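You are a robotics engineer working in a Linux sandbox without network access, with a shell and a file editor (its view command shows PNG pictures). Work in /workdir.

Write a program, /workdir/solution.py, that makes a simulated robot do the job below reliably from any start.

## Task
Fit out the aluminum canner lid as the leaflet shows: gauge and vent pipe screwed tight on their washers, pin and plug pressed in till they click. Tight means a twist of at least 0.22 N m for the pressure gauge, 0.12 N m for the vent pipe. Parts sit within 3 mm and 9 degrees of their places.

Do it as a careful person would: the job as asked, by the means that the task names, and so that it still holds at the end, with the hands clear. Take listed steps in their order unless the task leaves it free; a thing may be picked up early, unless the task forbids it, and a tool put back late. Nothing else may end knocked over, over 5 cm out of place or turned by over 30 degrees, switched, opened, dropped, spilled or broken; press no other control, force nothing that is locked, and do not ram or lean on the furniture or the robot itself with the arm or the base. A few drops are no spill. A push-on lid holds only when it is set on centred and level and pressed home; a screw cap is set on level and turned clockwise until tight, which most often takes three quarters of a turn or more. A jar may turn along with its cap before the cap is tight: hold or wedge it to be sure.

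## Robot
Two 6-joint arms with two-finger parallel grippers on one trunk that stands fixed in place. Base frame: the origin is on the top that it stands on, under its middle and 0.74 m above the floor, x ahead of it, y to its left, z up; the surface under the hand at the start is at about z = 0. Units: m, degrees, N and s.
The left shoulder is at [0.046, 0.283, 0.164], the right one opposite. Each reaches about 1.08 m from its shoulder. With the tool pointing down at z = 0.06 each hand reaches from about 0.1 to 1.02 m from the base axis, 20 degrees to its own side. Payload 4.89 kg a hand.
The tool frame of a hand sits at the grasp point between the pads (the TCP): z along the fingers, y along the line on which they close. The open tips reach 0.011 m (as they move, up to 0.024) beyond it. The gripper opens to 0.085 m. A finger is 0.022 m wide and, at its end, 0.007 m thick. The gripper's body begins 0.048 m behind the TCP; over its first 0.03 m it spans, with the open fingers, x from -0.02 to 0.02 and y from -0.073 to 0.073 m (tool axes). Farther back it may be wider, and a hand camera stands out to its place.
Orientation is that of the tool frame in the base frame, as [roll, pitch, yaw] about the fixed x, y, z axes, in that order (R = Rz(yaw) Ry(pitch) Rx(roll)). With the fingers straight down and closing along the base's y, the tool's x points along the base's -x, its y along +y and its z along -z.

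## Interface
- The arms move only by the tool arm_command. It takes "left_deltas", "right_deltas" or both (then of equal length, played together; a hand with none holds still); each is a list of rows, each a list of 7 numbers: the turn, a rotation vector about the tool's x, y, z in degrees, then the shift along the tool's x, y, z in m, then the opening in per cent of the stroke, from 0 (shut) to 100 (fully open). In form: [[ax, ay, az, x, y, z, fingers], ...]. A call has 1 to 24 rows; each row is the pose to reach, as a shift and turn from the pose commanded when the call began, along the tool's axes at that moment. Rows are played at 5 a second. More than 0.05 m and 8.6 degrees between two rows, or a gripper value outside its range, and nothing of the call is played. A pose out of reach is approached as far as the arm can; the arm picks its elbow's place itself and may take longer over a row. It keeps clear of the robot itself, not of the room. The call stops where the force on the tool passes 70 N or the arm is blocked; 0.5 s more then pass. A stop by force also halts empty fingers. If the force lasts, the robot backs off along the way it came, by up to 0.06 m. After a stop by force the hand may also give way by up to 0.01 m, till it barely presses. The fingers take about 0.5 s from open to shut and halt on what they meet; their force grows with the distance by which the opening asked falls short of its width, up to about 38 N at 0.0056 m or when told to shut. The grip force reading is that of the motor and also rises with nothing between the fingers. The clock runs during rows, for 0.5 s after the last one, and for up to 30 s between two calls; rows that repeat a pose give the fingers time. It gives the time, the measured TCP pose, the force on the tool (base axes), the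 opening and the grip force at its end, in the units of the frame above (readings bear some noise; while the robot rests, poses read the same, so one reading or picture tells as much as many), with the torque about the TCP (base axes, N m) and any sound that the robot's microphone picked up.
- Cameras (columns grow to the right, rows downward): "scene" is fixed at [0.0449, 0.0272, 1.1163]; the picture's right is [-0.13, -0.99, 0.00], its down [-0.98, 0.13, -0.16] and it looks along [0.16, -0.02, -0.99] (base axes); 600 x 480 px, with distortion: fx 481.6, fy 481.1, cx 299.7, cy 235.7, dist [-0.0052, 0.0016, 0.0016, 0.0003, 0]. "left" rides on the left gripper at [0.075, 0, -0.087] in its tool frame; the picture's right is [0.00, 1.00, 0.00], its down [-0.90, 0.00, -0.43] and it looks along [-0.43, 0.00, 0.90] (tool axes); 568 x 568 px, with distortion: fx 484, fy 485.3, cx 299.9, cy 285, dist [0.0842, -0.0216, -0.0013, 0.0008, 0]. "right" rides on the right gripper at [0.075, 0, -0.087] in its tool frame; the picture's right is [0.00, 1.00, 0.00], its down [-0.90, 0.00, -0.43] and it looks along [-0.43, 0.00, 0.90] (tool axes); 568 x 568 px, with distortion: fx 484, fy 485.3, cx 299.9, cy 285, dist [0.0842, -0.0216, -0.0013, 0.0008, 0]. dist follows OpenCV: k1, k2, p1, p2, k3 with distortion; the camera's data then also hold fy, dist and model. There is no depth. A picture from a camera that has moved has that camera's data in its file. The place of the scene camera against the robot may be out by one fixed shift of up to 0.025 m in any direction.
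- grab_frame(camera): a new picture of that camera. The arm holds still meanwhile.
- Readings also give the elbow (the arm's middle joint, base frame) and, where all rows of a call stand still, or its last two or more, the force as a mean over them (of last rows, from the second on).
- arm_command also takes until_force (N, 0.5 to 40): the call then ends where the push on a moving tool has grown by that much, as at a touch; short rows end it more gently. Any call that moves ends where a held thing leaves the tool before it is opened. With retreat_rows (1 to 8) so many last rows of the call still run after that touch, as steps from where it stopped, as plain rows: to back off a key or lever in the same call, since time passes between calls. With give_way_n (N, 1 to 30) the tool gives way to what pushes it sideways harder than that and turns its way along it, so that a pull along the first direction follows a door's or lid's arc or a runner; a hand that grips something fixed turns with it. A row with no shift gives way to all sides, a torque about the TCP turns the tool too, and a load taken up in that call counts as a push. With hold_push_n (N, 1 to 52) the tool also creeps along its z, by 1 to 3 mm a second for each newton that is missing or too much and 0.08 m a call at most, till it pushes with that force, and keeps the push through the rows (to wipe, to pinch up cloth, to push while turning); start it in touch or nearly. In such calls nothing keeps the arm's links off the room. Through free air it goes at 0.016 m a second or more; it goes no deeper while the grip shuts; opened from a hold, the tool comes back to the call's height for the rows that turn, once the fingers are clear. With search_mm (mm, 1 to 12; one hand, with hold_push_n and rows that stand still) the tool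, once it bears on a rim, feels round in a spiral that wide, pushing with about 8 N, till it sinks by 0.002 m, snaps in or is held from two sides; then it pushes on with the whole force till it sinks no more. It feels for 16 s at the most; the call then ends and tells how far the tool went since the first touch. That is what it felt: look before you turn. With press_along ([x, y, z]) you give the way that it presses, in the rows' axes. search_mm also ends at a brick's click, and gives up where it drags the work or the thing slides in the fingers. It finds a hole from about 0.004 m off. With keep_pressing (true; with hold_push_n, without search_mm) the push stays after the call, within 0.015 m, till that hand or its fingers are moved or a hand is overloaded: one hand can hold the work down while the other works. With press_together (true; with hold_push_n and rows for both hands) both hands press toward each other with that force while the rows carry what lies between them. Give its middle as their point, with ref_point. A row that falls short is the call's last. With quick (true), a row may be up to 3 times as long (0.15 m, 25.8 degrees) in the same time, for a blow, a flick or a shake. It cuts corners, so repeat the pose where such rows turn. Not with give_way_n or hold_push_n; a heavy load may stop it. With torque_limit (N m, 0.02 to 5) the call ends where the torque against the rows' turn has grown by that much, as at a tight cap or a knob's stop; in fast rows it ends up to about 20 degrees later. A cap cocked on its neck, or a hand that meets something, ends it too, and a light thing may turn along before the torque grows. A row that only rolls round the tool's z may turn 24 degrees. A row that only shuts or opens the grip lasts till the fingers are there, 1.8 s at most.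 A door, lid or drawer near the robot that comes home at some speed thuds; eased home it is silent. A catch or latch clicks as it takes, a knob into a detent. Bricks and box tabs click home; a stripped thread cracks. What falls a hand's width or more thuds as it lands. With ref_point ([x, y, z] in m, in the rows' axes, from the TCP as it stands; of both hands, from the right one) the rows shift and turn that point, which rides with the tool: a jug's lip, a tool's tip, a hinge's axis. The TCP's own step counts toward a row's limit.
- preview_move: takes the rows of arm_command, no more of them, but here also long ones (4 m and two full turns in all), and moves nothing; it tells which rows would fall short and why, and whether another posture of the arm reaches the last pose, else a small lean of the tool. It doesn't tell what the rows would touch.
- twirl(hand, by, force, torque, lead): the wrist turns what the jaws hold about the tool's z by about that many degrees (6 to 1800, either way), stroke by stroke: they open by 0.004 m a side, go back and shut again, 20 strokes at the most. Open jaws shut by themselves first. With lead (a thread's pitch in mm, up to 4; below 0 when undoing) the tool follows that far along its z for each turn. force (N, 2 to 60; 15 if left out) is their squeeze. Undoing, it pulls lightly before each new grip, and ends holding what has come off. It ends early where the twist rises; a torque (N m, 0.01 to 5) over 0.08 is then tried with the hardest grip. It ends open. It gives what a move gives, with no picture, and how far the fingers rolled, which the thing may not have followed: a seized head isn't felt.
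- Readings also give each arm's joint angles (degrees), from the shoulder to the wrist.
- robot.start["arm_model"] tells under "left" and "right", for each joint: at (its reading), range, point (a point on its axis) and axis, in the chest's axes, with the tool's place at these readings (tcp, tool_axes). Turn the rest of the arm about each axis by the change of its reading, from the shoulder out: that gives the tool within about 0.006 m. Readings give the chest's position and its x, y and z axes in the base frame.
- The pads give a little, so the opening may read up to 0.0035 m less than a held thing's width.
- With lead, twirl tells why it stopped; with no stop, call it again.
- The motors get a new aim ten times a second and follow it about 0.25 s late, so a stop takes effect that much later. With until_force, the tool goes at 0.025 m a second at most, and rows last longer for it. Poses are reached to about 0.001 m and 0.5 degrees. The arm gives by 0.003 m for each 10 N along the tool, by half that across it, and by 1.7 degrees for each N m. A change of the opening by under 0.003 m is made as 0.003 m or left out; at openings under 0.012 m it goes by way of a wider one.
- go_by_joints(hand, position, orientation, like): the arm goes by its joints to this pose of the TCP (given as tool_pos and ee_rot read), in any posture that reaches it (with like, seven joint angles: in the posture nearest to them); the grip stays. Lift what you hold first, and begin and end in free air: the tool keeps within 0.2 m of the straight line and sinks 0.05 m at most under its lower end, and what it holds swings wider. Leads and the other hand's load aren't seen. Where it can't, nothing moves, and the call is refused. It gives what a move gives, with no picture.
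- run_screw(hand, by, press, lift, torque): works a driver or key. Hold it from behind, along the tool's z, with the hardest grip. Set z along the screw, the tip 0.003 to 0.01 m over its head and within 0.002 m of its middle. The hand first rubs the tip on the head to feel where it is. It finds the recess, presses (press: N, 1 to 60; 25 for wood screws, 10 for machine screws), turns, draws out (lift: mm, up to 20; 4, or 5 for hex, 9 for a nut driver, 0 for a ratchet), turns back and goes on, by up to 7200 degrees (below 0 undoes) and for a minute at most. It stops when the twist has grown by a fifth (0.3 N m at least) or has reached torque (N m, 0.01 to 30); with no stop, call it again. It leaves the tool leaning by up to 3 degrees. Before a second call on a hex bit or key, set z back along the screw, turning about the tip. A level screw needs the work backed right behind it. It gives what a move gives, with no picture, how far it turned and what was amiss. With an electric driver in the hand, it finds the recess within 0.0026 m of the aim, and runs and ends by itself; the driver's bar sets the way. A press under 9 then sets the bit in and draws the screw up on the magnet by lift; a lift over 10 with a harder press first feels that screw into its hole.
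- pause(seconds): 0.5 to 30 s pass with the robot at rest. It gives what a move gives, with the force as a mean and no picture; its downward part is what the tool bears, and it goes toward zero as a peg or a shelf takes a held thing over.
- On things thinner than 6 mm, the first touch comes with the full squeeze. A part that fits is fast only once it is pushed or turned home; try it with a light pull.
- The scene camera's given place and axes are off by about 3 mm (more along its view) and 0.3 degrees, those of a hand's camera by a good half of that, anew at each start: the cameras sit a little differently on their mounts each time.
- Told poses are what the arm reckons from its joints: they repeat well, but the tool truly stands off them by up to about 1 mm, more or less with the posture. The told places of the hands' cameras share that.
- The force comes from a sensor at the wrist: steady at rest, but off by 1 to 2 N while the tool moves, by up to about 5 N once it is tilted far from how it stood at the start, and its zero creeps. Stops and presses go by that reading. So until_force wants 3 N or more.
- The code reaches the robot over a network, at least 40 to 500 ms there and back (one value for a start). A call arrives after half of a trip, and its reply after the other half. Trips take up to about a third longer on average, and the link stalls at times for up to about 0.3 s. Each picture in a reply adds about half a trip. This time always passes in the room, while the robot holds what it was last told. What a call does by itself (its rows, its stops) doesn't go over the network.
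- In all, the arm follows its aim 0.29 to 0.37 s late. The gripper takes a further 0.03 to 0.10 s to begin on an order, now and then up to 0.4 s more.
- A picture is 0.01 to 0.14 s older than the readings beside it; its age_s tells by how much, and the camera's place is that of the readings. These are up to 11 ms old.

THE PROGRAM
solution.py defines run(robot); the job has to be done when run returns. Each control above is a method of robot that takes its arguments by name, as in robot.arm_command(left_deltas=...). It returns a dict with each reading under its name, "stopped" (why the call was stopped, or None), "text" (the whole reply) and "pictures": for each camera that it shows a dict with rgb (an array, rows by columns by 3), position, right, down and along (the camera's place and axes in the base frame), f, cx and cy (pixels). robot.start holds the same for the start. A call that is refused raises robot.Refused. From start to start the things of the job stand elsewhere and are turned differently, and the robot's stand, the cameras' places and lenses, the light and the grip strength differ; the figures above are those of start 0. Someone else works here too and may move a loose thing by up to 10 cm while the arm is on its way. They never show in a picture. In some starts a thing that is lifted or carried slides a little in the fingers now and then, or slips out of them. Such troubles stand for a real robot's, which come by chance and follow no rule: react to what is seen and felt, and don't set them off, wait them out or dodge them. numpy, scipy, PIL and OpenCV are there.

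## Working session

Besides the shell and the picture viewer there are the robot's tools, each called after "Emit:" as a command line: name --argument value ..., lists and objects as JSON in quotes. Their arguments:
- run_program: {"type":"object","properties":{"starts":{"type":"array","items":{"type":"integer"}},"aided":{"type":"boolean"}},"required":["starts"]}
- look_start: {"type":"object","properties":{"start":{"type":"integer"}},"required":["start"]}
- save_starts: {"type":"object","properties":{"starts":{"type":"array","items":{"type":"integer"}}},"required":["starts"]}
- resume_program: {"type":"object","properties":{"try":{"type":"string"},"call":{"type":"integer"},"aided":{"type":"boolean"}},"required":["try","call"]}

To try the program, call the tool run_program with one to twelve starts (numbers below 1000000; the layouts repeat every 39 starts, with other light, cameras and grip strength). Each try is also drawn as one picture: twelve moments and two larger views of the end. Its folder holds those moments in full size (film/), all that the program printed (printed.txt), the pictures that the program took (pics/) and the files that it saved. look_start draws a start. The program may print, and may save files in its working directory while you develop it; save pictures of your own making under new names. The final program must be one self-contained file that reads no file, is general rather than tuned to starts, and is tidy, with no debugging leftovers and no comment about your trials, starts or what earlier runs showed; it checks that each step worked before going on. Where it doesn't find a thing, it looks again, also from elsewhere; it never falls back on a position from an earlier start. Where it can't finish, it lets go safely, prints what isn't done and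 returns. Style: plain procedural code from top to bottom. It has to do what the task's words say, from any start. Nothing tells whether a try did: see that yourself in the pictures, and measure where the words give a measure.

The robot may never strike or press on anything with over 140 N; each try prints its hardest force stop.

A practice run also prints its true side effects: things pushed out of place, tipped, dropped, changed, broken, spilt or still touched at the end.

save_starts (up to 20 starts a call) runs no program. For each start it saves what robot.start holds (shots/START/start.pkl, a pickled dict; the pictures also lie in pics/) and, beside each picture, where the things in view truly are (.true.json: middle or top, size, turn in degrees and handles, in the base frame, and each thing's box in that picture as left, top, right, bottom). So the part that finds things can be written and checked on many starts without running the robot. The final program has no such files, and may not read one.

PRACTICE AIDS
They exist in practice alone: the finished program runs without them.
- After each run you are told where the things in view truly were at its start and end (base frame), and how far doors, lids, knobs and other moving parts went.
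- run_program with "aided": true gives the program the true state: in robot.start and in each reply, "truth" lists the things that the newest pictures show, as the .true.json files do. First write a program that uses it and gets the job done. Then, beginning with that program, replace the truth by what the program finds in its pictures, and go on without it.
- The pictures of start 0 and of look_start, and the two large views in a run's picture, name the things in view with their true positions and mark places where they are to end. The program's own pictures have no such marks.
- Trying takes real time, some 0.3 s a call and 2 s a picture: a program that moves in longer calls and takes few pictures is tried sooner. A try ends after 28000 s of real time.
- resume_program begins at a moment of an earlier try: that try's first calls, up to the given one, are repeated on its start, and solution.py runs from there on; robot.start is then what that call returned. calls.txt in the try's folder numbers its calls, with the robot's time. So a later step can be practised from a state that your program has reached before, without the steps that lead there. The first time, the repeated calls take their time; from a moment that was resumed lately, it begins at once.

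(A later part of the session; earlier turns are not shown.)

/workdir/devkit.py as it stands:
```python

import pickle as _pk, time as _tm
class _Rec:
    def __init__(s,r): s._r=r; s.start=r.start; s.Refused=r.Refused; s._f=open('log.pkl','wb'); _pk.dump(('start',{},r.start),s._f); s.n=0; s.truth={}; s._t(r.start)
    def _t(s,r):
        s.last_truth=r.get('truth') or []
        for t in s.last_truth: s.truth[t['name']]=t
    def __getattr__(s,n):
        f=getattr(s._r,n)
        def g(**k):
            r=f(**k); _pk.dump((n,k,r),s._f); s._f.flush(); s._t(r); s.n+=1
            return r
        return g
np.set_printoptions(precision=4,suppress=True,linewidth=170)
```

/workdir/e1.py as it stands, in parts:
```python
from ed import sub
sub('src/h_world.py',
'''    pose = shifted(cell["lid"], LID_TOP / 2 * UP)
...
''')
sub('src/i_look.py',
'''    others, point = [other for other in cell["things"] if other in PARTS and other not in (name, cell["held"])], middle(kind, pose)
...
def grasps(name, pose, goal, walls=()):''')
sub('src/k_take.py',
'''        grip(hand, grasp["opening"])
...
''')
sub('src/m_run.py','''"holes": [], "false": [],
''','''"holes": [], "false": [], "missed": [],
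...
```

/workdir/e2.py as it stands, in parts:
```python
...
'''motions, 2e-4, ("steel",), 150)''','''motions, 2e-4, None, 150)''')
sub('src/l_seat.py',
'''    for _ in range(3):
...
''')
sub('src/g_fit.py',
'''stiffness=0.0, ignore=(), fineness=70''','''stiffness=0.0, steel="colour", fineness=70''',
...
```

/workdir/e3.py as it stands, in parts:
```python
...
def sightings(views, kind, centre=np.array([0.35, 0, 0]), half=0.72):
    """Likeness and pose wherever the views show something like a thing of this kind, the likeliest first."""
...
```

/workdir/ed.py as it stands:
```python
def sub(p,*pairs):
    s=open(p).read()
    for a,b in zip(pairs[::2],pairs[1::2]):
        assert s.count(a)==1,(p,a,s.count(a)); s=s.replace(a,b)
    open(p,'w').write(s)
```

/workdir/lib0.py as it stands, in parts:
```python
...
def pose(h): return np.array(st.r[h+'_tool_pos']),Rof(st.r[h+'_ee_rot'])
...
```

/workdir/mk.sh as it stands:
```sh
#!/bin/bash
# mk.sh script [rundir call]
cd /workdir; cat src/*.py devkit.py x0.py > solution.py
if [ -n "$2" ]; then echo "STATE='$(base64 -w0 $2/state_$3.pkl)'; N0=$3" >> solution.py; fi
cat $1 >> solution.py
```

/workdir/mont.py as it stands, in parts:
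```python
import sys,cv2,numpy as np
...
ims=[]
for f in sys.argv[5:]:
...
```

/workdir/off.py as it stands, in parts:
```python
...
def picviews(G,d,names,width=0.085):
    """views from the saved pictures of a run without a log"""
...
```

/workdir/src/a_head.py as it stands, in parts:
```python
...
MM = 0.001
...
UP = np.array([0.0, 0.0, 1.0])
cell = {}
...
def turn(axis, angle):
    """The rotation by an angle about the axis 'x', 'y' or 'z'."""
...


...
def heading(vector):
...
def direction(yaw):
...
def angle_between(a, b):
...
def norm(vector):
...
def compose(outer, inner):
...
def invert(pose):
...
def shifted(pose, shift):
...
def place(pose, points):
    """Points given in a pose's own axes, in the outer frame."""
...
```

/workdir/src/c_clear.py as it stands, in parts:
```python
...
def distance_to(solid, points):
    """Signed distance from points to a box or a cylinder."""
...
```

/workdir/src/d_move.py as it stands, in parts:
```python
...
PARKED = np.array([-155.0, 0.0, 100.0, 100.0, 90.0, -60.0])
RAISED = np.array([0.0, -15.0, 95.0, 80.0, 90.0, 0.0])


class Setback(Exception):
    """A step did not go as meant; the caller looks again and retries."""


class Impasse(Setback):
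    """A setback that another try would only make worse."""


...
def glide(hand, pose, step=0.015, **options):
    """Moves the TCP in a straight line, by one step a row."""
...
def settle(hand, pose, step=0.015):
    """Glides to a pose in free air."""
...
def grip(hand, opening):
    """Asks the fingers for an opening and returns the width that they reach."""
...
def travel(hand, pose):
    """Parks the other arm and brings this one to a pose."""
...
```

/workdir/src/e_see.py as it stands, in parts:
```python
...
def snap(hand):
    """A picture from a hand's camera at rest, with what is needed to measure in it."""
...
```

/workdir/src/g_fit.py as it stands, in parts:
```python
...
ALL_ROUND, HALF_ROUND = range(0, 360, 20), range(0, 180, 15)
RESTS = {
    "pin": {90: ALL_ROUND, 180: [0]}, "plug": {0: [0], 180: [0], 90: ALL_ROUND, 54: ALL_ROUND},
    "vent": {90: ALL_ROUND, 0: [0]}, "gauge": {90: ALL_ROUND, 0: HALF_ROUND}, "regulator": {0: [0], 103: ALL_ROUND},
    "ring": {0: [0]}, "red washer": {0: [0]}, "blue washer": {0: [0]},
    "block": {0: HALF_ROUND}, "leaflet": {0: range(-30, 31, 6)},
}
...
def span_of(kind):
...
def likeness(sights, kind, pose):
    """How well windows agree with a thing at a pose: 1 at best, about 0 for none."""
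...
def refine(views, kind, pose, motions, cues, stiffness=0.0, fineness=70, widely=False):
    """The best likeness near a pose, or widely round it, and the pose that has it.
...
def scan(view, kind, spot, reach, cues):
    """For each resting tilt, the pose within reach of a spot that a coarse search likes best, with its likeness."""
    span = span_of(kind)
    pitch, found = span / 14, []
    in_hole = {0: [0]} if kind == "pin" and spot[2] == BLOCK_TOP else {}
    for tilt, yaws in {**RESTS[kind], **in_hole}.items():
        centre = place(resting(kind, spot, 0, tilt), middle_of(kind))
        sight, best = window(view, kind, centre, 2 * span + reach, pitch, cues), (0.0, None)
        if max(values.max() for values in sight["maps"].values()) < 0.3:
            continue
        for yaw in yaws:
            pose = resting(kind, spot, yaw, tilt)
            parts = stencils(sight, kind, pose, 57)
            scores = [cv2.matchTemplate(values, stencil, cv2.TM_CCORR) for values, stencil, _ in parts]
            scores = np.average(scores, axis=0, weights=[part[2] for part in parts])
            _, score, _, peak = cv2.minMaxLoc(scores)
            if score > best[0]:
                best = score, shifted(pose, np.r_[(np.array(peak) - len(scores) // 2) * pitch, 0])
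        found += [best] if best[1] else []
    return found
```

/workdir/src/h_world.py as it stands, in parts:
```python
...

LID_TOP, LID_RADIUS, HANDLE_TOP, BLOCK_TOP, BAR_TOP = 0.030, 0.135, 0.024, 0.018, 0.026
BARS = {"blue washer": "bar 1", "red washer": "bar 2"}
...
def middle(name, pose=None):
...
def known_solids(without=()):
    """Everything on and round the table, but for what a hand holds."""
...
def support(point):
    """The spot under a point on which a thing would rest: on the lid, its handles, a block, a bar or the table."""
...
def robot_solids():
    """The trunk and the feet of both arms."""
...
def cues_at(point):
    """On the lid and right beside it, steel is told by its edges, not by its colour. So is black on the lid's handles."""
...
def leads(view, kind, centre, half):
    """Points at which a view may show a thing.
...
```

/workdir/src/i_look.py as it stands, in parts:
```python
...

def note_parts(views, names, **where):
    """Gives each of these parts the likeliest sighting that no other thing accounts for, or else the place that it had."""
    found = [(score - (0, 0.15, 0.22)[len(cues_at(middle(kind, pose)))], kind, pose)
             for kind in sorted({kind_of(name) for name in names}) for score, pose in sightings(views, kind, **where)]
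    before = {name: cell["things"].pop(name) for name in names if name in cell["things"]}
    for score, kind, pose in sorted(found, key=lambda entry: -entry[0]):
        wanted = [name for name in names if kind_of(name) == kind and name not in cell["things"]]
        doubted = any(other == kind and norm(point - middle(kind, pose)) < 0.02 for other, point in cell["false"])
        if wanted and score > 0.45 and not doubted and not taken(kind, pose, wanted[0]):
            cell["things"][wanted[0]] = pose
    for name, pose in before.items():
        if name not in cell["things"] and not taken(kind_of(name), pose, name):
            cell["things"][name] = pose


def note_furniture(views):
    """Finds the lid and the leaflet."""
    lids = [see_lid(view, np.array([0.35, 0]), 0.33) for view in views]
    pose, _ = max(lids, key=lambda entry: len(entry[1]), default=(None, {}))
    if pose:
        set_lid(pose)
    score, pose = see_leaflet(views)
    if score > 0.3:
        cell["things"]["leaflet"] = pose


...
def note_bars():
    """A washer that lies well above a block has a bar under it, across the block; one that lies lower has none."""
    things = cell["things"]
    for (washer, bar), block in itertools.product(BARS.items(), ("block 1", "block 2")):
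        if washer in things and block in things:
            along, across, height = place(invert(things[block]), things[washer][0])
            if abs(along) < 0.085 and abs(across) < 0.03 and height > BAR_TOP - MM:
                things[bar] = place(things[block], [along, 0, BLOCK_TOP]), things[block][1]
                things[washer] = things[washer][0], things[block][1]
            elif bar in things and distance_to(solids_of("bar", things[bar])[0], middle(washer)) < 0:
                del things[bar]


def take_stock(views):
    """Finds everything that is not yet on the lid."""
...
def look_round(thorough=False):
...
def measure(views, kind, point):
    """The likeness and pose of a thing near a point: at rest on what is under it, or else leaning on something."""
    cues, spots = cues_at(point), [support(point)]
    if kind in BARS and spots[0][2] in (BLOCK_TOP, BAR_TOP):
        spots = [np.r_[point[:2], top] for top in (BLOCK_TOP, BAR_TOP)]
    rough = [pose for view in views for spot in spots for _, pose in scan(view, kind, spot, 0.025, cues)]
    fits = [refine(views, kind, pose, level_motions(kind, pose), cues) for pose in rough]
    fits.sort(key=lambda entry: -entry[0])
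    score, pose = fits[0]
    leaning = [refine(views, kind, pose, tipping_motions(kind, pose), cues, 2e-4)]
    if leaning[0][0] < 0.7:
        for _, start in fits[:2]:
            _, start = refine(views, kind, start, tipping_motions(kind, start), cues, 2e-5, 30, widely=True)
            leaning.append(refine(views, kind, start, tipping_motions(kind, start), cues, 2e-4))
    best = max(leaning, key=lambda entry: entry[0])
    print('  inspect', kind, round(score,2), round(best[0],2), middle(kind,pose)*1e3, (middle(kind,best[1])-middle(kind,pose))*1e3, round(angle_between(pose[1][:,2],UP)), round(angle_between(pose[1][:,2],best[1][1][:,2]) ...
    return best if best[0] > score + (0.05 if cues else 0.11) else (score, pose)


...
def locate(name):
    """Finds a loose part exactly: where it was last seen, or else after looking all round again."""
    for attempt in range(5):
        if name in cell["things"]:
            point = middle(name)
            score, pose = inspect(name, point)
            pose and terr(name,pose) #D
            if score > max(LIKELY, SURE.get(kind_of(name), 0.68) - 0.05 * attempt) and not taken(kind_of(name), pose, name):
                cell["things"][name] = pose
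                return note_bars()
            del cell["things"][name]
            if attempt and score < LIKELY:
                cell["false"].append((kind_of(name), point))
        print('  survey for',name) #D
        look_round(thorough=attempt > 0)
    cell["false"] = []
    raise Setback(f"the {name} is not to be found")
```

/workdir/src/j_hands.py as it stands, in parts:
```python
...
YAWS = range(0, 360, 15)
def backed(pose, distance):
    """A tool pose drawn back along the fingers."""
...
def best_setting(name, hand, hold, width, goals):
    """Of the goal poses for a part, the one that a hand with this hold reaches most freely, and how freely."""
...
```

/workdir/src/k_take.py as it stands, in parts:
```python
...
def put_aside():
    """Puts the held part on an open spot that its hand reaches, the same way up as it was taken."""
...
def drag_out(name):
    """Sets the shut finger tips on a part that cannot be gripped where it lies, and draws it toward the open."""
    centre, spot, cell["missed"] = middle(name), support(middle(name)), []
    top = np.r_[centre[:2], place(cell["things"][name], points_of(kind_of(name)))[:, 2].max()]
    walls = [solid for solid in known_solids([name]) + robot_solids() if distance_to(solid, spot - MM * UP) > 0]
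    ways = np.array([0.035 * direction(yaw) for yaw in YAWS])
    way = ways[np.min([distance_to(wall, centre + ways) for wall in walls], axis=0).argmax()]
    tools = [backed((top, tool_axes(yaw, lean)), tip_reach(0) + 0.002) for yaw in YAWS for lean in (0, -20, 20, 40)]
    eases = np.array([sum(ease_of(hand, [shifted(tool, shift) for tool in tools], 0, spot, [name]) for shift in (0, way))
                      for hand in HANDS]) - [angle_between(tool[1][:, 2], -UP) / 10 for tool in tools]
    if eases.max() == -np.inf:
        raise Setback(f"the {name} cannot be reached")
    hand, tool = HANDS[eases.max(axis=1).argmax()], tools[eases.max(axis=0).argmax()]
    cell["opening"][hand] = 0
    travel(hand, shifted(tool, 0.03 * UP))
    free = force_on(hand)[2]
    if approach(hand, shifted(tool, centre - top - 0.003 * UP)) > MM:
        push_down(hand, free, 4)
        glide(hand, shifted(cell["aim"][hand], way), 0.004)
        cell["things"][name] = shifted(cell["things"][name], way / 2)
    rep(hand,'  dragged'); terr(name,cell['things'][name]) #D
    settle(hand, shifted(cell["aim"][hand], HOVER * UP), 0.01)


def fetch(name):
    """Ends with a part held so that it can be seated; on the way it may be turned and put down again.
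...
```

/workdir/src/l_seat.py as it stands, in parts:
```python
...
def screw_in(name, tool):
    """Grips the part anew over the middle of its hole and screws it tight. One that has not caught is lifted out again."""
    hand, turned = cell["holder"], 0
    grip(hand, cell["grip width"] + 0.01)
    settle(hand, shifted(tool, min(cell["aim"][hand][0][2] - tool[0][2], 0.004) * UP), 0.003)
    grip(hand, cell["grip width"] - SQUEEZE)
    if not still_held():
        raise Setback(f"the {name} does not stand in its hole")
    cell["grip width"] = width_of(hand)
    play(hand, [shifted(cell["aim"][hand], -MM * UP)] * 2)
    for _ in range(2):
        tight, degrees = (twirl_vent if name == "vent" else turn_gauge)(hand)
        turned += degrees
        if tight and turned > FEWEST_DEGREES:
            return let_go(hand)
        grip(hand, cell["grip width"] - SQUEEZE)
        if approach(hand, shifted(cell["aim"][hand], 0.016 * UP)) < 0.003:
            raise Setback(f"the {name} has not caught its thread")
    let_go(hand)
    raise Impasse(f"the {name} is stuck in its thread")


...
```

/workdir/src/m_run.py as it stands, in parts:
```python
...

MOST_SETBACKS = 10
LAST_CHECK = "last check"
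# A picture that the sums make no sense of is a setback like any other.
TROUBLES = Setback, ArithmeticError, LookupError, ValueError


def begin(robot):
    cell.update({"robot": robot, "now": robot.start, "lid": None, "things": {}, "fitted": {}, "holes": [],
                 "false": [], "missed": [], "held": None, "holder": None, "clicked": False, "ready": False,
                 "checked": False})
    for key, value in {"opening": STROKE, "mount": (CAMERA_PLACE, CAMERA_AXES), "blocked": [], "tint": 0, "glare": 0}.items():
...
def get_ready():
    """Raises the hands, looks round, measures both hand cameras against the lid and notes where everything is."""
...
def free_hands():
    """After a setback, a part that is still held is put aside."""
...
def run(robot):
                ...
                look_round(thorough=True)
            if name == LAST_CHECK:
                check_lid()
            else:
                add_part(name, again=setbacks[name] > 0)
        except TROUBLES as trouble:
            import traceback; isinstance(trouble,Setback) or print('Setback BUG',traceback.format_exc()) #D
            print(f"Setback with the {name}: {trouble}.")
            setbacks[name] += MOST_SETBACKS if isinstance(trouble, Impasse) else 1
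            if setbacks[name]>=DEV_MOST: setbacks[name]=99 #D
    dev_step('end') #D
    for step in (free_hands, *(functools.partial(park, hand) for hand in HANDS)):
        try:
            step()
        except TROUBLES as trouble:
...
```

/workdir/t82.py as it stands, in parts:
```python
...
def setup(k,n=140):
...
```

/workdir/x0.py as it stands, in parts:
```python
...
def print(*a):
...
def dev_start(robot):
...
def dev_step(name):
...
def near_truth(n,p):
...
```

View /tmp/m.png

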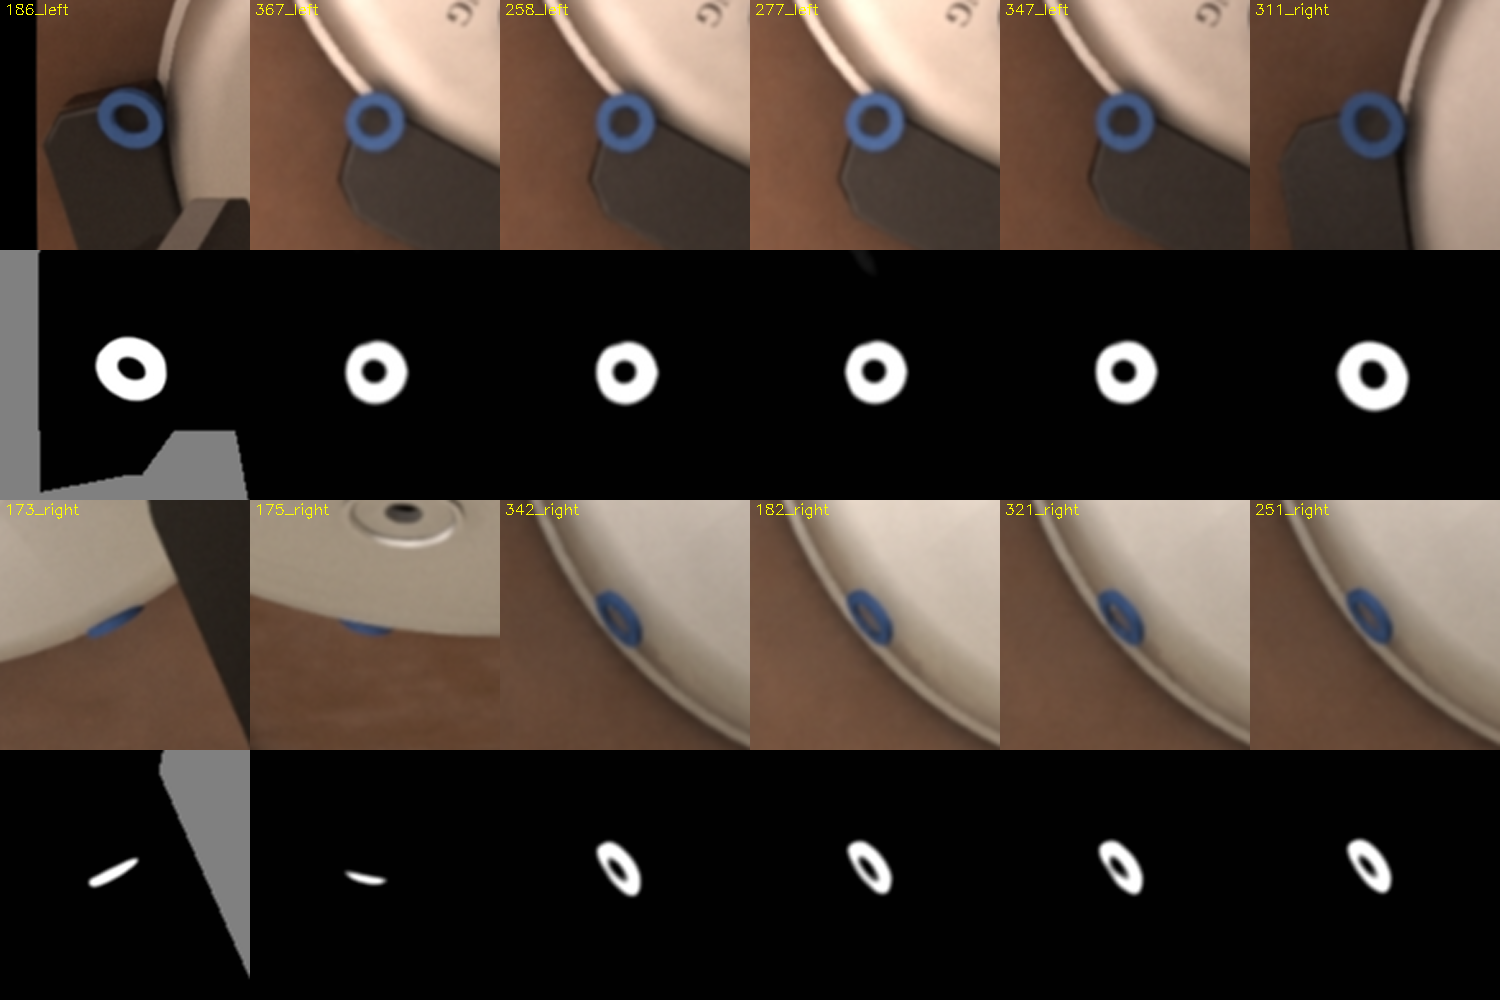

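```bash
cd /workdir && cat x7.py; cat > t83.py <<'E'
from t82 import *
for k,nm in (('460','199_left 212_right 214_right 221_right 223_right 233_right'),('463','182_right 184_right 195_left 204_left 216_left 230_right 232_right 242_right')):
    d,names,c=setup(k)
    V=off.picviews(G,d,nm.split())
    print(k,'support',support(c)*1e3,cues_at(c))
    for v in V:
        L=[p for p in leads(v,'blue washer',np.array([0.35,0,0.02]),0.72)]
        print('  ',v['name'],[p*1e3 for p in L],[(round(s,2),p[0]*1e3) for s,p in sightings([v],'blue washer')])
    sc,po=refine(V[:4],'blue washer',(c,np.eye(3)),np.vstack([np.eye(6)[:3],np.eye(6)[3:5]*10]),{},0,30,widely=True)
    print('  free fit',round(sc,2),middle('blue washer',po)*1e3,round(angle_between(po[1][:,2],UP)),place(invert(cell['lid']),middle('blue washer',po))*1e3)
E
python3 t83.py; python3 mont.py /tmp/m.png 3 0.9 0 runs/063_start451/pics/727_left.png runs/064_start463/pics/173_right.png runs/064_start460/pics/186_left.png
```

```text
def run(robot):
    robot=dev_start(robot); begin(robot); get_ready(); dev_step('ready')
    rng=np.random.default_rng(int(abs(cell['lid'][0][0])*1e6))
    home={n:cell['things'][n] for n in BARS}
    for name in ('blue washer','red washer'):
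        drops=0; fails=0
        while fails<6:
            try:
                free_hands()
                if drops==4:
                    if not (fails and in_place(name)): fit(name)
                    cell["fitted"][name] = seat_of(name); set_lid(cell["lid"]); snap(cell['holder']); terr(name,cell['things'][name],'SEATED '+name)
                    break
                fetch(name); hand=cell['holder']
                r=GRIPS[name][2]/2
                off=np.array([rng.choice([-1,1])*rng.uniform(5,r+7),rng.uniform(-10,10),rng.uniform(12,25)])*MM
                spot=place(home[name],off)
                ease,goal=best_setting(name,hand,invert(cell['in hand']),0.04,[(spot,turn('z',y)) for y in YAWS])
                travel(hand,compose(goal,invert(cell['in hand']))); grip(hand,0.04); cell['held']=None; drops+=1
                settle(hand,backed(cell['aim'][hand],0.05)); snap(hand)
                t=near_truth(name,goal[0]); print('DROP',name,off*1e3,'->',t and (place(invert(home[name]),t['centre'])*1e3),t and t['tilt'])
                cell['things'][name]=home[name]
            except Setback as e: print('Setback',name,e); fails+=1
    dev_step('end')
460 support [ 339. -176.   24.] {'steel': 'edges', 'black': 'edges'}
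   199_left [array([ 338., -176.,   20.])] []
   212_right [array([ 340., -180.,   20.])] [(0.52, array([ 338.6, -177.2,   24. ]))]
   214_right [array([ 342., -176.,   20.])] [(0.4, array([ 341.1, -177.7,   24. ]))]
   221_right [array([ 340., -180.,   20.])] [(0.54, array([ 338.8, -177.2,   24. ]))]
   223_right [array([ 344., -178.,   20.])] [(0.4, array([ 340.1, -177.9,   24. ]))]
   233_right [array([ 340., -180.,   20.])] [(0.41, array([ 339.8, -177.2,   24. ]))]
  free fit 0.43 [ 338.1 -176.    24.7] 24 [132.9 -33.5  24.7]
463 support [ 348. -147.   30.] {'steel': 'edges'}
   182_right [array([ 344., -148.,   20.])] [(0.23, array([ 346.9, -149.2,   30. ]))]
   184_right [array([ 350., -148.,   20.])] [(0.22, array([ 348.2, -152.7,   30. ]))]
   195_left [array([ 350., -146.,   20.])] []
   204_left [array([ 350., -146.,   20.])] []
   216_left [array([ 348., -146.,   20.])] []
   230_right [array([ 344., -148.,   20.])] [(0.22, array([ 347.1, -149. ,   30. ]))]
   232_right [array([ 350., -148.,   20.])] []
   242_right [] []
  free fit 0.36 [ 349.9 -146.9   17.9] 55 [-29.3 123.8  17.9]
```

View /tmp/m.png

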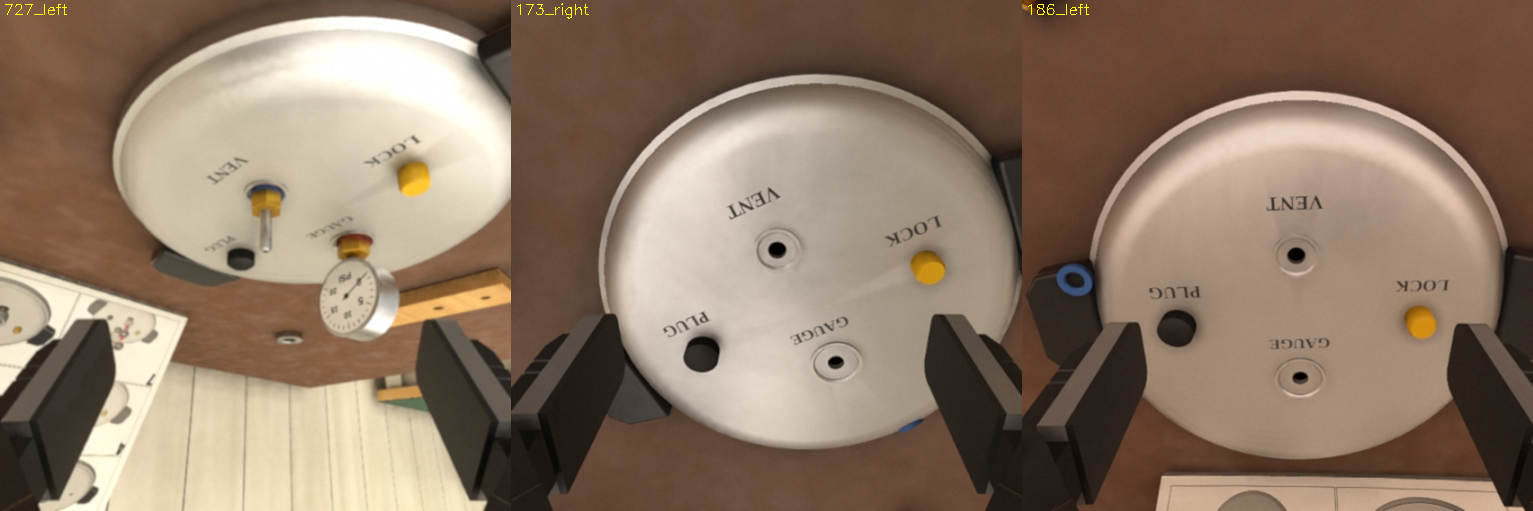

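```bash
cd /workdir && python3 t78.py runs/064_start468 runs/064_start470; python3 - <<'E'
from ed import sub
sub('src/g_fit.py','''    """For each resting tilt, the pose within reach of a spot that a coarse search likes best, with its likeness."""
    span = span_of(kind)
    pitch, found = span / 14, []
    in_hole = {0: [0]} if kind == "pin" and spot[2] == BLOCK_TOP else {}
    for tilt, yaws in {**RESTS[kind], **in_hole}.items():
''','''    """For each resting tilt, the pose within reach of a spot that a coarse search likes best, with its likeness.

    Besides, the pin may stand in a block's hole, and a washer may lean on something.
    """
    span = span_of(kind)
    pitch, found = span / 14, []
    in_hole = {0: [0]} if kind == "pin" and spot[2] == BLOCK_TOP else {}
    leaning = {55: ALL_ROUND} if "washer" in kind else {}
    for tilt, yaws in {**RESTS[kind], **in_hole, **leaning}.items():
''')
sub('src/h_world.py','''LID_TOP, LID_RADIUS, HANDLE_TOP, BLOCK_TOP, BAR_TOP = 0.030, 0.135, 0.024, 0.018, 0.026''',
'''LID_TOP, LID_RADIUS, HANDLE_TOP, LEDGE_TOP, BLOCK_TOP, BAR_TOP = 0.030, 0.135, 0.024, 0.012, 0.018, 0.026''')
sub('src/i_look.py','''def note_parts(views, names, **where):
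    """Gives each of these parts the likeliest sighting that no other thing accounts for, or else the place that it had."""
    found = [(score - (0, 0.15, 0.22)[len(cues_at(middle(kind, pose)))], kind, pose)
''','''def credit_for(kind, pose):
    """A sighting counts less where edges stand in for colours, and more for a washer, whose colour is all its own."""
    return 0.2 if kind in BARS else (0, -0.15, -0.22)[len(cues_at(middle(kind, pose)))]


def note_parts(views, names, least=0.45, **where):
    """Gives each of these parts the likeliest sighting that no other thing accounts for, or else the place that it had."""
    found = [(score + credit_for(kind, pose), kind, pose)
''')
sub('src/i_look.py','if wanted and score > 0.45 and not doubted','if wanted and score > least and not doubted')
sub('src/i_look.py','''    """A washer that lies well above a block has a bar under it, across the block; one that lies lower has none."""''',
'''    """A washer that lies level well above a block has a bar under it, across the block; one that lies lower has none."""''')
sub('src/i_look.py','''        if washer in things and block in things:
            along, across, height = place(invert(things[block]), things[washer][0])
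            if abs(along) < 0.085 and abs(across) < 0.03 and height > BAR_TOP - MM:
''','''        if washer in things and block in things:
            along, across, height = place(invert(things[block]), things[washer][0])
            if abs(along) < 0.085 and abs(across) < 0.03 and height > BAR_TOP - MM and things[washer][1][2, 2] > 0.8:
''')
sub('src/i_look.py','''    note_furniture(views)
    take_stock(views)


def face_forward''','''    note_furniture(views)
    take_stock(views)
    return views


def face_forward''')
sub('src/i_look.py','''    cues, spots = cues_at(point), [support(point)]
    if kind in BARS and spots[0][2] in (BLOCK_TOP, BAR_TOP):
        spots = [np.r_[point[:2], top] for top in (BLOCK_TOP, BAR_TOP)]
    rough = [pose for view in views for spot in spots for _, pose in scan(view, kind, spot, 0.025, cues)]
''','''    cues, tops = cues_at(point), [support(point)[2]]
    if kind in BARS and tops[0] in (BLOCK_TOP, BAR_TOP):
        tops = BLOCK_TOP, BAR_TOP
    elif abs(norm((point - cell["lid"][0])[:2]) - LID_RADIUS + 0.008) < 0.016:
        tops = sorted({*tops, HANDLE_TOP, LEDGE_TOP})
    rough = [pose for view in views for top in tops for _, pose in scan(view, kind, np.r_[point[:2], top], 0.025, cues)]
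''')
sub('src/i_look.py','''    """Finds a loose part exactly: where it was last seen, or else after looking all round again."""''',
'''    """Finds a loose part exactly: where it was last seen, or else after looking all round, in the end for faint signs too."""''')
sub('src/i_look.py','''        look_round(thorough=attempt > 0)
    cell["false"] = []
    raise Setback(f"the {name} is not to be found")''','''        views = look_round(thorough=attempt > 0)
        if attempt and name not in cell["things"]:
            note_parts(views, [name], least=0.15)
    cell["false"] = []
    raise Setback(f"the {name} is not to be found", weight=4)''')
sub('src/d_move.py','''class Setback(Exception):
    """A step did not go as meant; the caller looks again and retries."""


class Impasse(Setback):
    """A setback that another try would only make worse."""
''','''MOST_SETBACKS = 10


class Setback(Exception):
    """A step did not go as meant, and is tried again. One that leaves little hope weighs as much as several."""

    def __init__(self, message, weight=1):
        super().__init__(message)
        self.weight = weight
''')
sub('src/l_seat.py','''raise Impasse(f"the {name} is stuck in its thread")''','''raise Setback(f"the {name} is stuck in its thread", weight=MOST_SETBACKS)''')
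sub('src/m_run.py','''MOST_SETBACKS = 10
''','')
sub('src/m_run.py','''MOST_SETBACKS if isinstance(trouble, Impasse) else 1''','''trouble.weight if isinstance(trouble, Setback) else 1''')
sub('src/k_take.py','''    walls = [solid for solid in known_solids([name]) + robot_solids() if distance_to(solid, spot - MM * UP) > 0]
''','''    walls = [solid for solid in known_solids([name]) + robot_solids()
             if distance_to(solid, spot - MM * UP) > 0 or centre[2] < spot[2]]
''')
E
sed -i 's/^RAISED = np.array(\[0.0, -15.0, 95.0, 80.0, 90.0, 0.0\])$/&/' src/d_move.py; sed -n 1,20p src/d_move.py; grep -n Impasse src/*.py x*.py devkit.py; python3 t83.py
```

```text
468 [(0.72, 6.7), (0.76, 7.6)]
470 [(0.74, 4.8), (0.69, 3.9)]

# ---------------------------------------------------------------- moving

PARKED = np.array([-155.0, 0.0, 100.0, 100.0, 90.0, -60.0])
RAISED = np.array([0.0, -15.0, 95.0, 80.0, 90.0, 0.0])


MOST_SETBACKS = 10


class Setback(Exception):
    """A step did not go as meant, and is tried again. One that leaves little hope weighs as much as several."""

    def __init__(self, message, weight=1):
        super().__init__(message)
        self.weight = weight


def joints_of(hand):
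    return np.delete(np.array(cell["now"][hand + "_joint angles"], float), 2)
460 support [ 339. -176.   24.] {'steel': 'edges', 'black': 'edges'}
   199_left [array([ 338., -176.,   20.])] []
   212_right [array([ 340., -180.,   20.])] [(0.52, array([ 338.6, -177.2,   24. ])), (0.52, array([ 339.3, -176.6,   32.2]))]
   214_right [array([ 342., -176.,   20.])] [(0.42, array([ 339.7, -177.9,   32.2])), (0.4, array([ 341.1, -177.7,   24. ]))]
   221_right [array([ 340., -180.,   20.])] [(0.54, array([ 338.8, -177.2,   24. ])), (0.53, array([ 339.5, -176.1,   32.2]))]
   223_right [array([ 344., -178.,   20.])] [(0.42, array([ 340.3, -178.7,   32.2])), (0.4, array([ 340.1, -177.9,   24. ]))]
   233_right [array([ 340., -180.,   20.])] [(0.41, array([ 339.8, -177.2,   24. ]))]
  free fit 0.43 [ 338.1 -176.    24.7] 24 [132.9 -33.5  24.7]
463 support [ 348. -147.   30.] {'steel': 'edges'}
   182_right [array([ 344., -148.,   20.])] [(0.49, array([ 343.6, -141.5,   38.2])), (0.23, array([ 346.9, -149.2,   30. ]))]
   184_right [array([ 350., -148.,   20.])] [(0.55, array([ 341.3, -150.4,   38.2])), (0.22, array([ 348.2, -152.7,   30. ]))]
   195_left [array([ 350., -146.,   20.])] [(0.47, array([ 348. , -137.2,   38.2]))]
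   204_left [array([ 350., -146.,   20.])] [(0.46, array([ 348.2, -137.2,   38.2]))]
   216_left [array([ 348., -146.,   20.])] [(0.57, array([ 345.8, -143.6,   38.2]))]
   230_right [array([ 344., -148.,   20.])] [(0.48, array([ 343.3, -141.6,   38.2])), (0.22, array([ 347.1, -149. ,   30. ]))]
   232_right [array([ 350., -148.,   20.])] [(0.55, array([ 341.1, -150.8,   38.2]))]
   242_right [] []
  free fit 0.36 [ 349.9 -146.9   17.9] 55 [-29.3 123.8  17.9]
```

```bash
cd /workdir && python3 - <<'E'
from ed import sub
sub('src/d_move.py','''0.0])


MOST_SETBACKS = 10
''','''0.0])
MOST_SETBACKS = 10
''')
sub('src/i_look.py','''    """A sighting counts less where edges stand in for colours, and more for a washer, whose colour is all its own."""
    return 0.2 if kind in BARS else''','''    """A sighting counts less where edges stand in for colours. A washer's colour is all its own; most likely it lies level."""
    return 0.2 * pose[1][2, 2] if kind in BARS else''')
E
cat x10.py; f=$(grep -l "dial" runs/*/dbg.txt | tail -3); for x in $f; do echo $x; grep -E "tighten|dial|TRUE pressure|twist" $x | tail -22 | cut -c1-90 | tr '\n' ';' | sed 's/  */ /g'; echo; done
```

```text
_to_do=to_do
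def to_do(): return [n for n in _to_do() if n in ('red washer','gauge')]
def check_lid(): pass
def dial(hand):
    _, axes = compose(invert(cell["lid"]), compose(pose_of(hand), cell["in hand"]))
    T={t['name']:t for t in cell['robot'].last_truth}; g,l=T.get('pressure gauge'),T.get('aluminum lid')
    return round(wrap(heading(axes[:, 0]), 180),1), g and l and wrap(g['yaw']-l['yaw']), l and l['yaw']
_tw=twist_on
def twist_on(hand,angle=0):
    t=_tw(hand,angle); print('TW',round(t,2),*dial(hand)); return t
def square_dial(hand):
    print('TW square')
    for _ in range(9):
        if dial(hand)[0]>-1: twist_on(hand,2)
runs/058_start434/dbg.txt
 tighten 0.09; tighten 0.05; tighten 0.08; tighten 0.09; tighten 0.17; tighten 0.18; tighten 0.16; tighten 0.29; tighten 0.28; tighten 0.37; dial -18.9; TRUE pressure gauge [256.0 -74.0 63.0] yaw 161.0 tilt 0 [22.0 103.0]; dial -18.9; TRUE pressure gauge [256.0 -74.0 63.0] yaw 161.0 tilt 0 [22.0 103.0]; dial -18.9; TRUE pressure gauge [256.0 -74.0 63.0] yaw 161.0 tilt 0 [22.0 103.0]; dial -18.9; TRUE pressure gauge [256.0 -74.0 63.0] yaw 161.0 tilt 0 [22.0 103.0]; dial -18.9; TRUE pressure gauge [256.0 -74.0 63.0] yaw 161.0 tilt 0 [22.0 103.0];
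```

```bash
cd /workdir && for x in $(grep -l "^TW" runs/*/dbg.txt | tail -4); do echo $x; grep -E "^TW" $x | cut -c4-40 | tr '\n' ';' ; echo; done
```

```text
runs/059_start3/dbg.txt
0.02 21.7 22.0 173.0;0.15 26.6 27.0 172.0;-0.09 24.6 25.0 172.0;0.19 22.7 24.0 172.0;0.18 20.6 22.0 172.0;0.17 18.8 20.0 172.0;0.26 16.7 18.0 172.0;0.25 14.7 16.0 172.0;0.29 12.7 14.0 172.0;square;0.37 10.9 12.0 172.0;0.38 8.8 10.0 172.0;0.44 6.9 8.0 172.0;0.48 4.9 6.0 172.0;0.49 3.0 5.0 172.0;0.46 1.1 4.0 171.0;0.5 -0.8 2.0 171.0;0.48 -2.9 0.0 171.0;
runs/059_start6/dbg.txt
-0.01 21.6 21.0 0.0;0.03 28.1 27.0 0.0;0.04 26.0 25.0 0.0;0.12 24.1 24.0 0.0;0.14 22.3 22.0 0.0;0.21 20.5 20.0 0.0;0.3 18.6 18.0 0.0;0.28 16.3 16.0 0.0;0.33 14.7 14.0 0.0;square;0.34 12.5 12.0 0.0;0.33 10.4 10.0 0.0;0.4 8.8 9.0 0.0;0.43 6.8 7.0 0.0;0.47 4.8 5.0 0.0;0.5 2.8 4.0 -1.0;0.52 0.9 2.0 -1.0;0.49 -1.1 1.0 -2.0;
runs/059_start7/dbg.txt
-0.01 21.7 22.0 174.0;0.15 26.0 26.0 174.0;0.11 24.0 24.0 174.0;0.16 22.1 22.0 174.0;0.2 20.3 21.0 174.0;0.19 18.0 18.0 174.0;0.27 16.3 17.0 174.0;0.3 14.5 15.0 174.0;0.34 12.3 13.0 174.0;square;0.38 10.2 11.0 174.0;0.39 8.7 10.0 174.0;0.44 6.7 7.0 174.0;0.48 4.7 6.0 174.0;0.52 2.8 5.0 173.0;0.56 0.7 3.0 173.0;0.54 -1.2 1.0 173.0;
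runs/059_start8/dbg.txt
0.0 21.9 22.0 -87.0;0.07 25.6 25.0 -87.0;0.01 23.6 24.0 -87.0;0.13 21.7 22.0 -87.0;0.13 19.8 20.0 -87.0;0.14 18.0 18.0 -87.0;0.2 15.8 16.0 -87.0;0.19 14.0 14.0 -87.0;0.37 12.0 12.0 -87.0;0.4 10.1 10.0 -87.0;0.29 7.9 8.0 -87.0;square;0.43 6.3 7.0 -87.0;0.6 4.2 4.0 -87.0;0.38 2.2 2.0 -87.0;0.52 0.2 1.0 -88.0;0.43 -1.8 -1.0 -88.0;
```

```bash
cd /workdir && cat > x13.py <<'E'
def run(robot):
    robot=dev_start(robot); begin(robot); get_ready(); dev_step('ready')
    rng=np.random.default_rng(int(abs(cell['lid'][0][0])*1e6))
    for name in ('blue washer','red washer'):
        drops=0; fails=0
        while fails<4:
            try:
                free_hands(); fetch(name); hand=cell['holder']; print('FETCHED',name)
                if drops==(3 if name=='blue washer' else 2):
                    put_aside(); break
                best=None
                while best is None:
                    ang=rng.choice([0,180])+rng.uniform(-20,20) if drops==1 else rng.choice([90,270])+rng.uniform(-65,65)
                    r=rng.uniform(118,134) if drops==1 else rng.uniform(119,124)
                    spot=place(cell['lid'],direction(ang)*r*MM+0.033*UP)
                    ease,goal=best_setting(name,hand,invert(cell['in hand']),0.04,[(spot,turn('z',y)) for y in YAWS])
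                    if ease>-np.inf: best=goal
                tool=compose(goal,invert(cell['in hand']))
                travel(hand,shifted(tool,0.02*UP)); glide(hand,tool); grip(hand,0.04); cell['held']=None; drops+=1
                settle(hand,backed(cell['aim'][hand],0.05)); snap(hand)
                t=near_truth(name,goal[0]); q=t and place(invert(cell['lid']),t['centre'])*1e3
                print('DROP',name,round(ang),round(r),'->',t and (round(heading(q)),round(norm(q[:2])),round(q[2]),t['tilt']))
                del cell['things'][name]
            except Setback as e: print('Setback',name,e); fails+=e.weight
    dev_step('end')
E
./mk.sh x13.py
```

```text
(no output)
```

Emit:
run_program --starts '[460,463,6,11]' --aided true

```text
start 460: the program ran to its end; ended at 1087 s after 406 calls; force stops 0; side effects: none; picture: runs/065_start460/film.png
truly, at the start (base frame, m): aluminum lid middle [0.367, -0.042, 0.016], turned -88.0 degrees; red washer middle [0.314, -0.317, 0.028], turned -81.0 degrees; blue washer middle [0.263, -0.326, 0.028], turned -81.0 degrees; weight regulator middle [0.47, -0.324, 0.024], turned -77.0 degrees; weight ring middle [0.424, 0.323, 0.005], turned -148.0 degrees; weight ring middle [0.21, 0.215, 0.005], turned 27.0 degrees; pressure gauge middle [0.194, 0.305, 0.012], turned -89.0 degrees; vent pipe middle [0.176, -0.165, 0.009], turned -113.0 degrees; lock pin middle [0.485, 0.177, 0.009], turned 69.0 degrees; safety plug middle [0.398, -0.275, 0.01], turned 142.0 degrees; leaflet middle [0.63, 0.057, 0.133], turned -90.0 degrees; fitting block middle [0.34, 0.2, 0.009], turned -90.0 degrees
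truly, at the end (base frame, m): aluminum lid middle [0.367, -0.042, 0.016], turned -88.0 degrees; red washer middle [0.3, 0.4, 0.002], turned -100.0 degrees; blue washer middle [0.427, -0.453, 0.002], turned 79.0 degrees; weight regulator middle [0.47, -0.324, 0.024], turned -77.0 degrees; weight ring middle [0.424, 0.323, 0.005], turned -148.0 degrees; weight ring middle [0.21, 0.215, 0.005], turned 27.0 degrees; pressure gauge middle [0.194, 0.305, 0.012], turned -89.0 degrees; vent pipe middle [0.176, -0.165, 0.009], turned -113.0 degrees; safety plug middle [0.398, -0.275, 0.01], turned 142.0 degrees; fitting block middle [0.34, 0.2, 0.009], turned -90.0 degrees

start 463: the program ran to its end; ended at 1175 s after 413 calls; force stops 1, the hardest at 70 N; side effects: none; picture: runs/065_start463/film.png
truly, at the start (base frame, m): aluminum lid middle [0.271, -0.047, 0.016], turned -155.0 degrees; red washer middle [0.468, -0.357, 0.028], turned -113.0 degrees; blue washer middle [0.42, -0.337, 0.028], turned -113.0 degrees; weight ring middle [0.098, 0.203, 0.005], turned -140.0 degrees; weight ring middle [0.475, 0.354, 0.005], turned -108.0 degrees; pressure gauge middle [0.438, 0.344, 0.012], turned -13.0 degrees; vent pipe middle [0.204, 0.184, 0.009], turned -85.0 degrees; lock pin middle [0.354, 0.283, 0.009], turned -112.0 degrees; leaflet middle [0.659, -0.11, 0.133], turned -99.0 degrees; washer block middle [0.42, -0.337, 0.013], turned -113.0 degrees; fitting block middle [0.34, 0.2, 0.009], turned -90.0 degrees
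truly, at the end (base frame, m):

start 6: the program ran to its end; ended at 1940 s after 689 calls; force stops 1, the hardest at 70 N; side effects: none; picture: runs/065_start6/film.png
truly, at the start (base frame, m): aluminum lid middle [0.287, -0.066, 0.016], turned -1.0 degrees; red washer middle [0.276, -0.294, 0.028], turned -86.0 degrees; blue washer middle [0.224, -0.298, 0.028], turned -86.0 degrees; weight regulator middle [0.37, -0.34, 0.024], turned -17.0 degrees; weight ring middle [0.465, 0.328, 0.005], turned -126.0 degrees; pressure gauge middle [0.137, 0.139, 0.012], turned 2.0 degrees; vent pipe middle [0.376, 0.315, 0.009], turned 41.0 degrees; lock pin middle [0.488, 0.222, 0.009], turned 92.0 degrees; safety plug middle [0.289, -0.454, 0.01], turned -123.0 degrees; leaflet middle [0.65, 0.034, 0.133], turned -101.0 degrees; fitting block middle [0.34, 0.2, 0.009], turned -90.0 degrees
truly, at the end (base frame, m): aluminum lid middle [0.287, -0.065, 0.016], turned -1.0 degrees; blue washer middle [0.425, 0.475, 0.002], turned 28.0 degrees; weight regulator middle [0.37, -0.34, 0.024], turned -17.0 degrees; weight ring middle [0.13, 0.296, 0.005], turned -27.0 degrees; weight ring middle [0.465, 0.328, 0.005], turned -126.0 degrees; pressure gauge middle [0.137, 0.139, 0.012], turned 2.0 degrees; vent pipe middle [0.376, 0.315, 0.009], turned 41.0 degrees; lock pin middle [0.488, 0.222, 0.009], turned 92.0 degrees; safety plug middle [0.289, -0.454, 0.01], turned -123.0 degrees; fitting block middle [0.34, 0.2, 0.009], turned -90.0 degrees

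start 11: the program ran to its end; ended at 2097 s after 746 calls; force stops 0; side effects: none; picture: runs/065_start11/film.png
truly, at the start (base frame, m): aluminum lid middle [0.402, -0.04, 0.016], turned -79.0 degrees; red washer middle [0.402, -0.28, 0.028], turned -82.0 degrees; blue washer middle [0.35, -0.287, 0.028], turned -82.0 degrees; weight regulator middle [0.237, -0.379, 0.024], turned 109.0 degrees; weight ring middle [0.205, 0.332, 0.005], turned 109.0 degrees; weight ring middle [0.448, 0.303, 0.005], turned 163.0 degrees; pressure gauge middle [0.163, 0.218, 0.012], turned 149.0 degrees; vent pipe middle [0.369, 0.28, 0.009], turned -128.0 degrees; lock pin middle [0.137, 0.134, 0.009], turned 43.0 degrees; safety plug middle [0.345, -0.392, 0.01], turned -143.0 degrees; leaflet middle [0.697, -0.099, 0.133], turned -90.0 degrees; washer block middle [0.35, -0.287, 0.013], turned -82.0 degrees; fitting block middle [0.34, 0.2, 0.009], turned -90.0 degrees
truly, at the end (base frame, m): aluminum lid middle [0.402, -0.04, 0.016], turned -79.0 degrees; red washer middle [0.426, 0.449, 0.002], turned -40.0 degrees; weight regulator middle [0.237, -0.379, 0.024], turned 109.0 degrees; weight ring middle [0.205, 0.332, 0.005], turned 109.0 degrees; weight ring middle [0.448, 0.303, 0.005], turned 163.0 degrees; pressure gauge middle [0.163, 0.218, 0.012], turned 149.0 degrees; vent pipe middle [0.369, 0.28, 0.009], turned -128.0 degrees; lock pin middle [0.137, 0.134, 0.009], turned 43.0 degrees; safety plug middle [0.345, -0.392, 0.01], turned -143.0 degrees; fitting block middle [0.34, 0.2, 0.009], turned -90.0 degrees
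```

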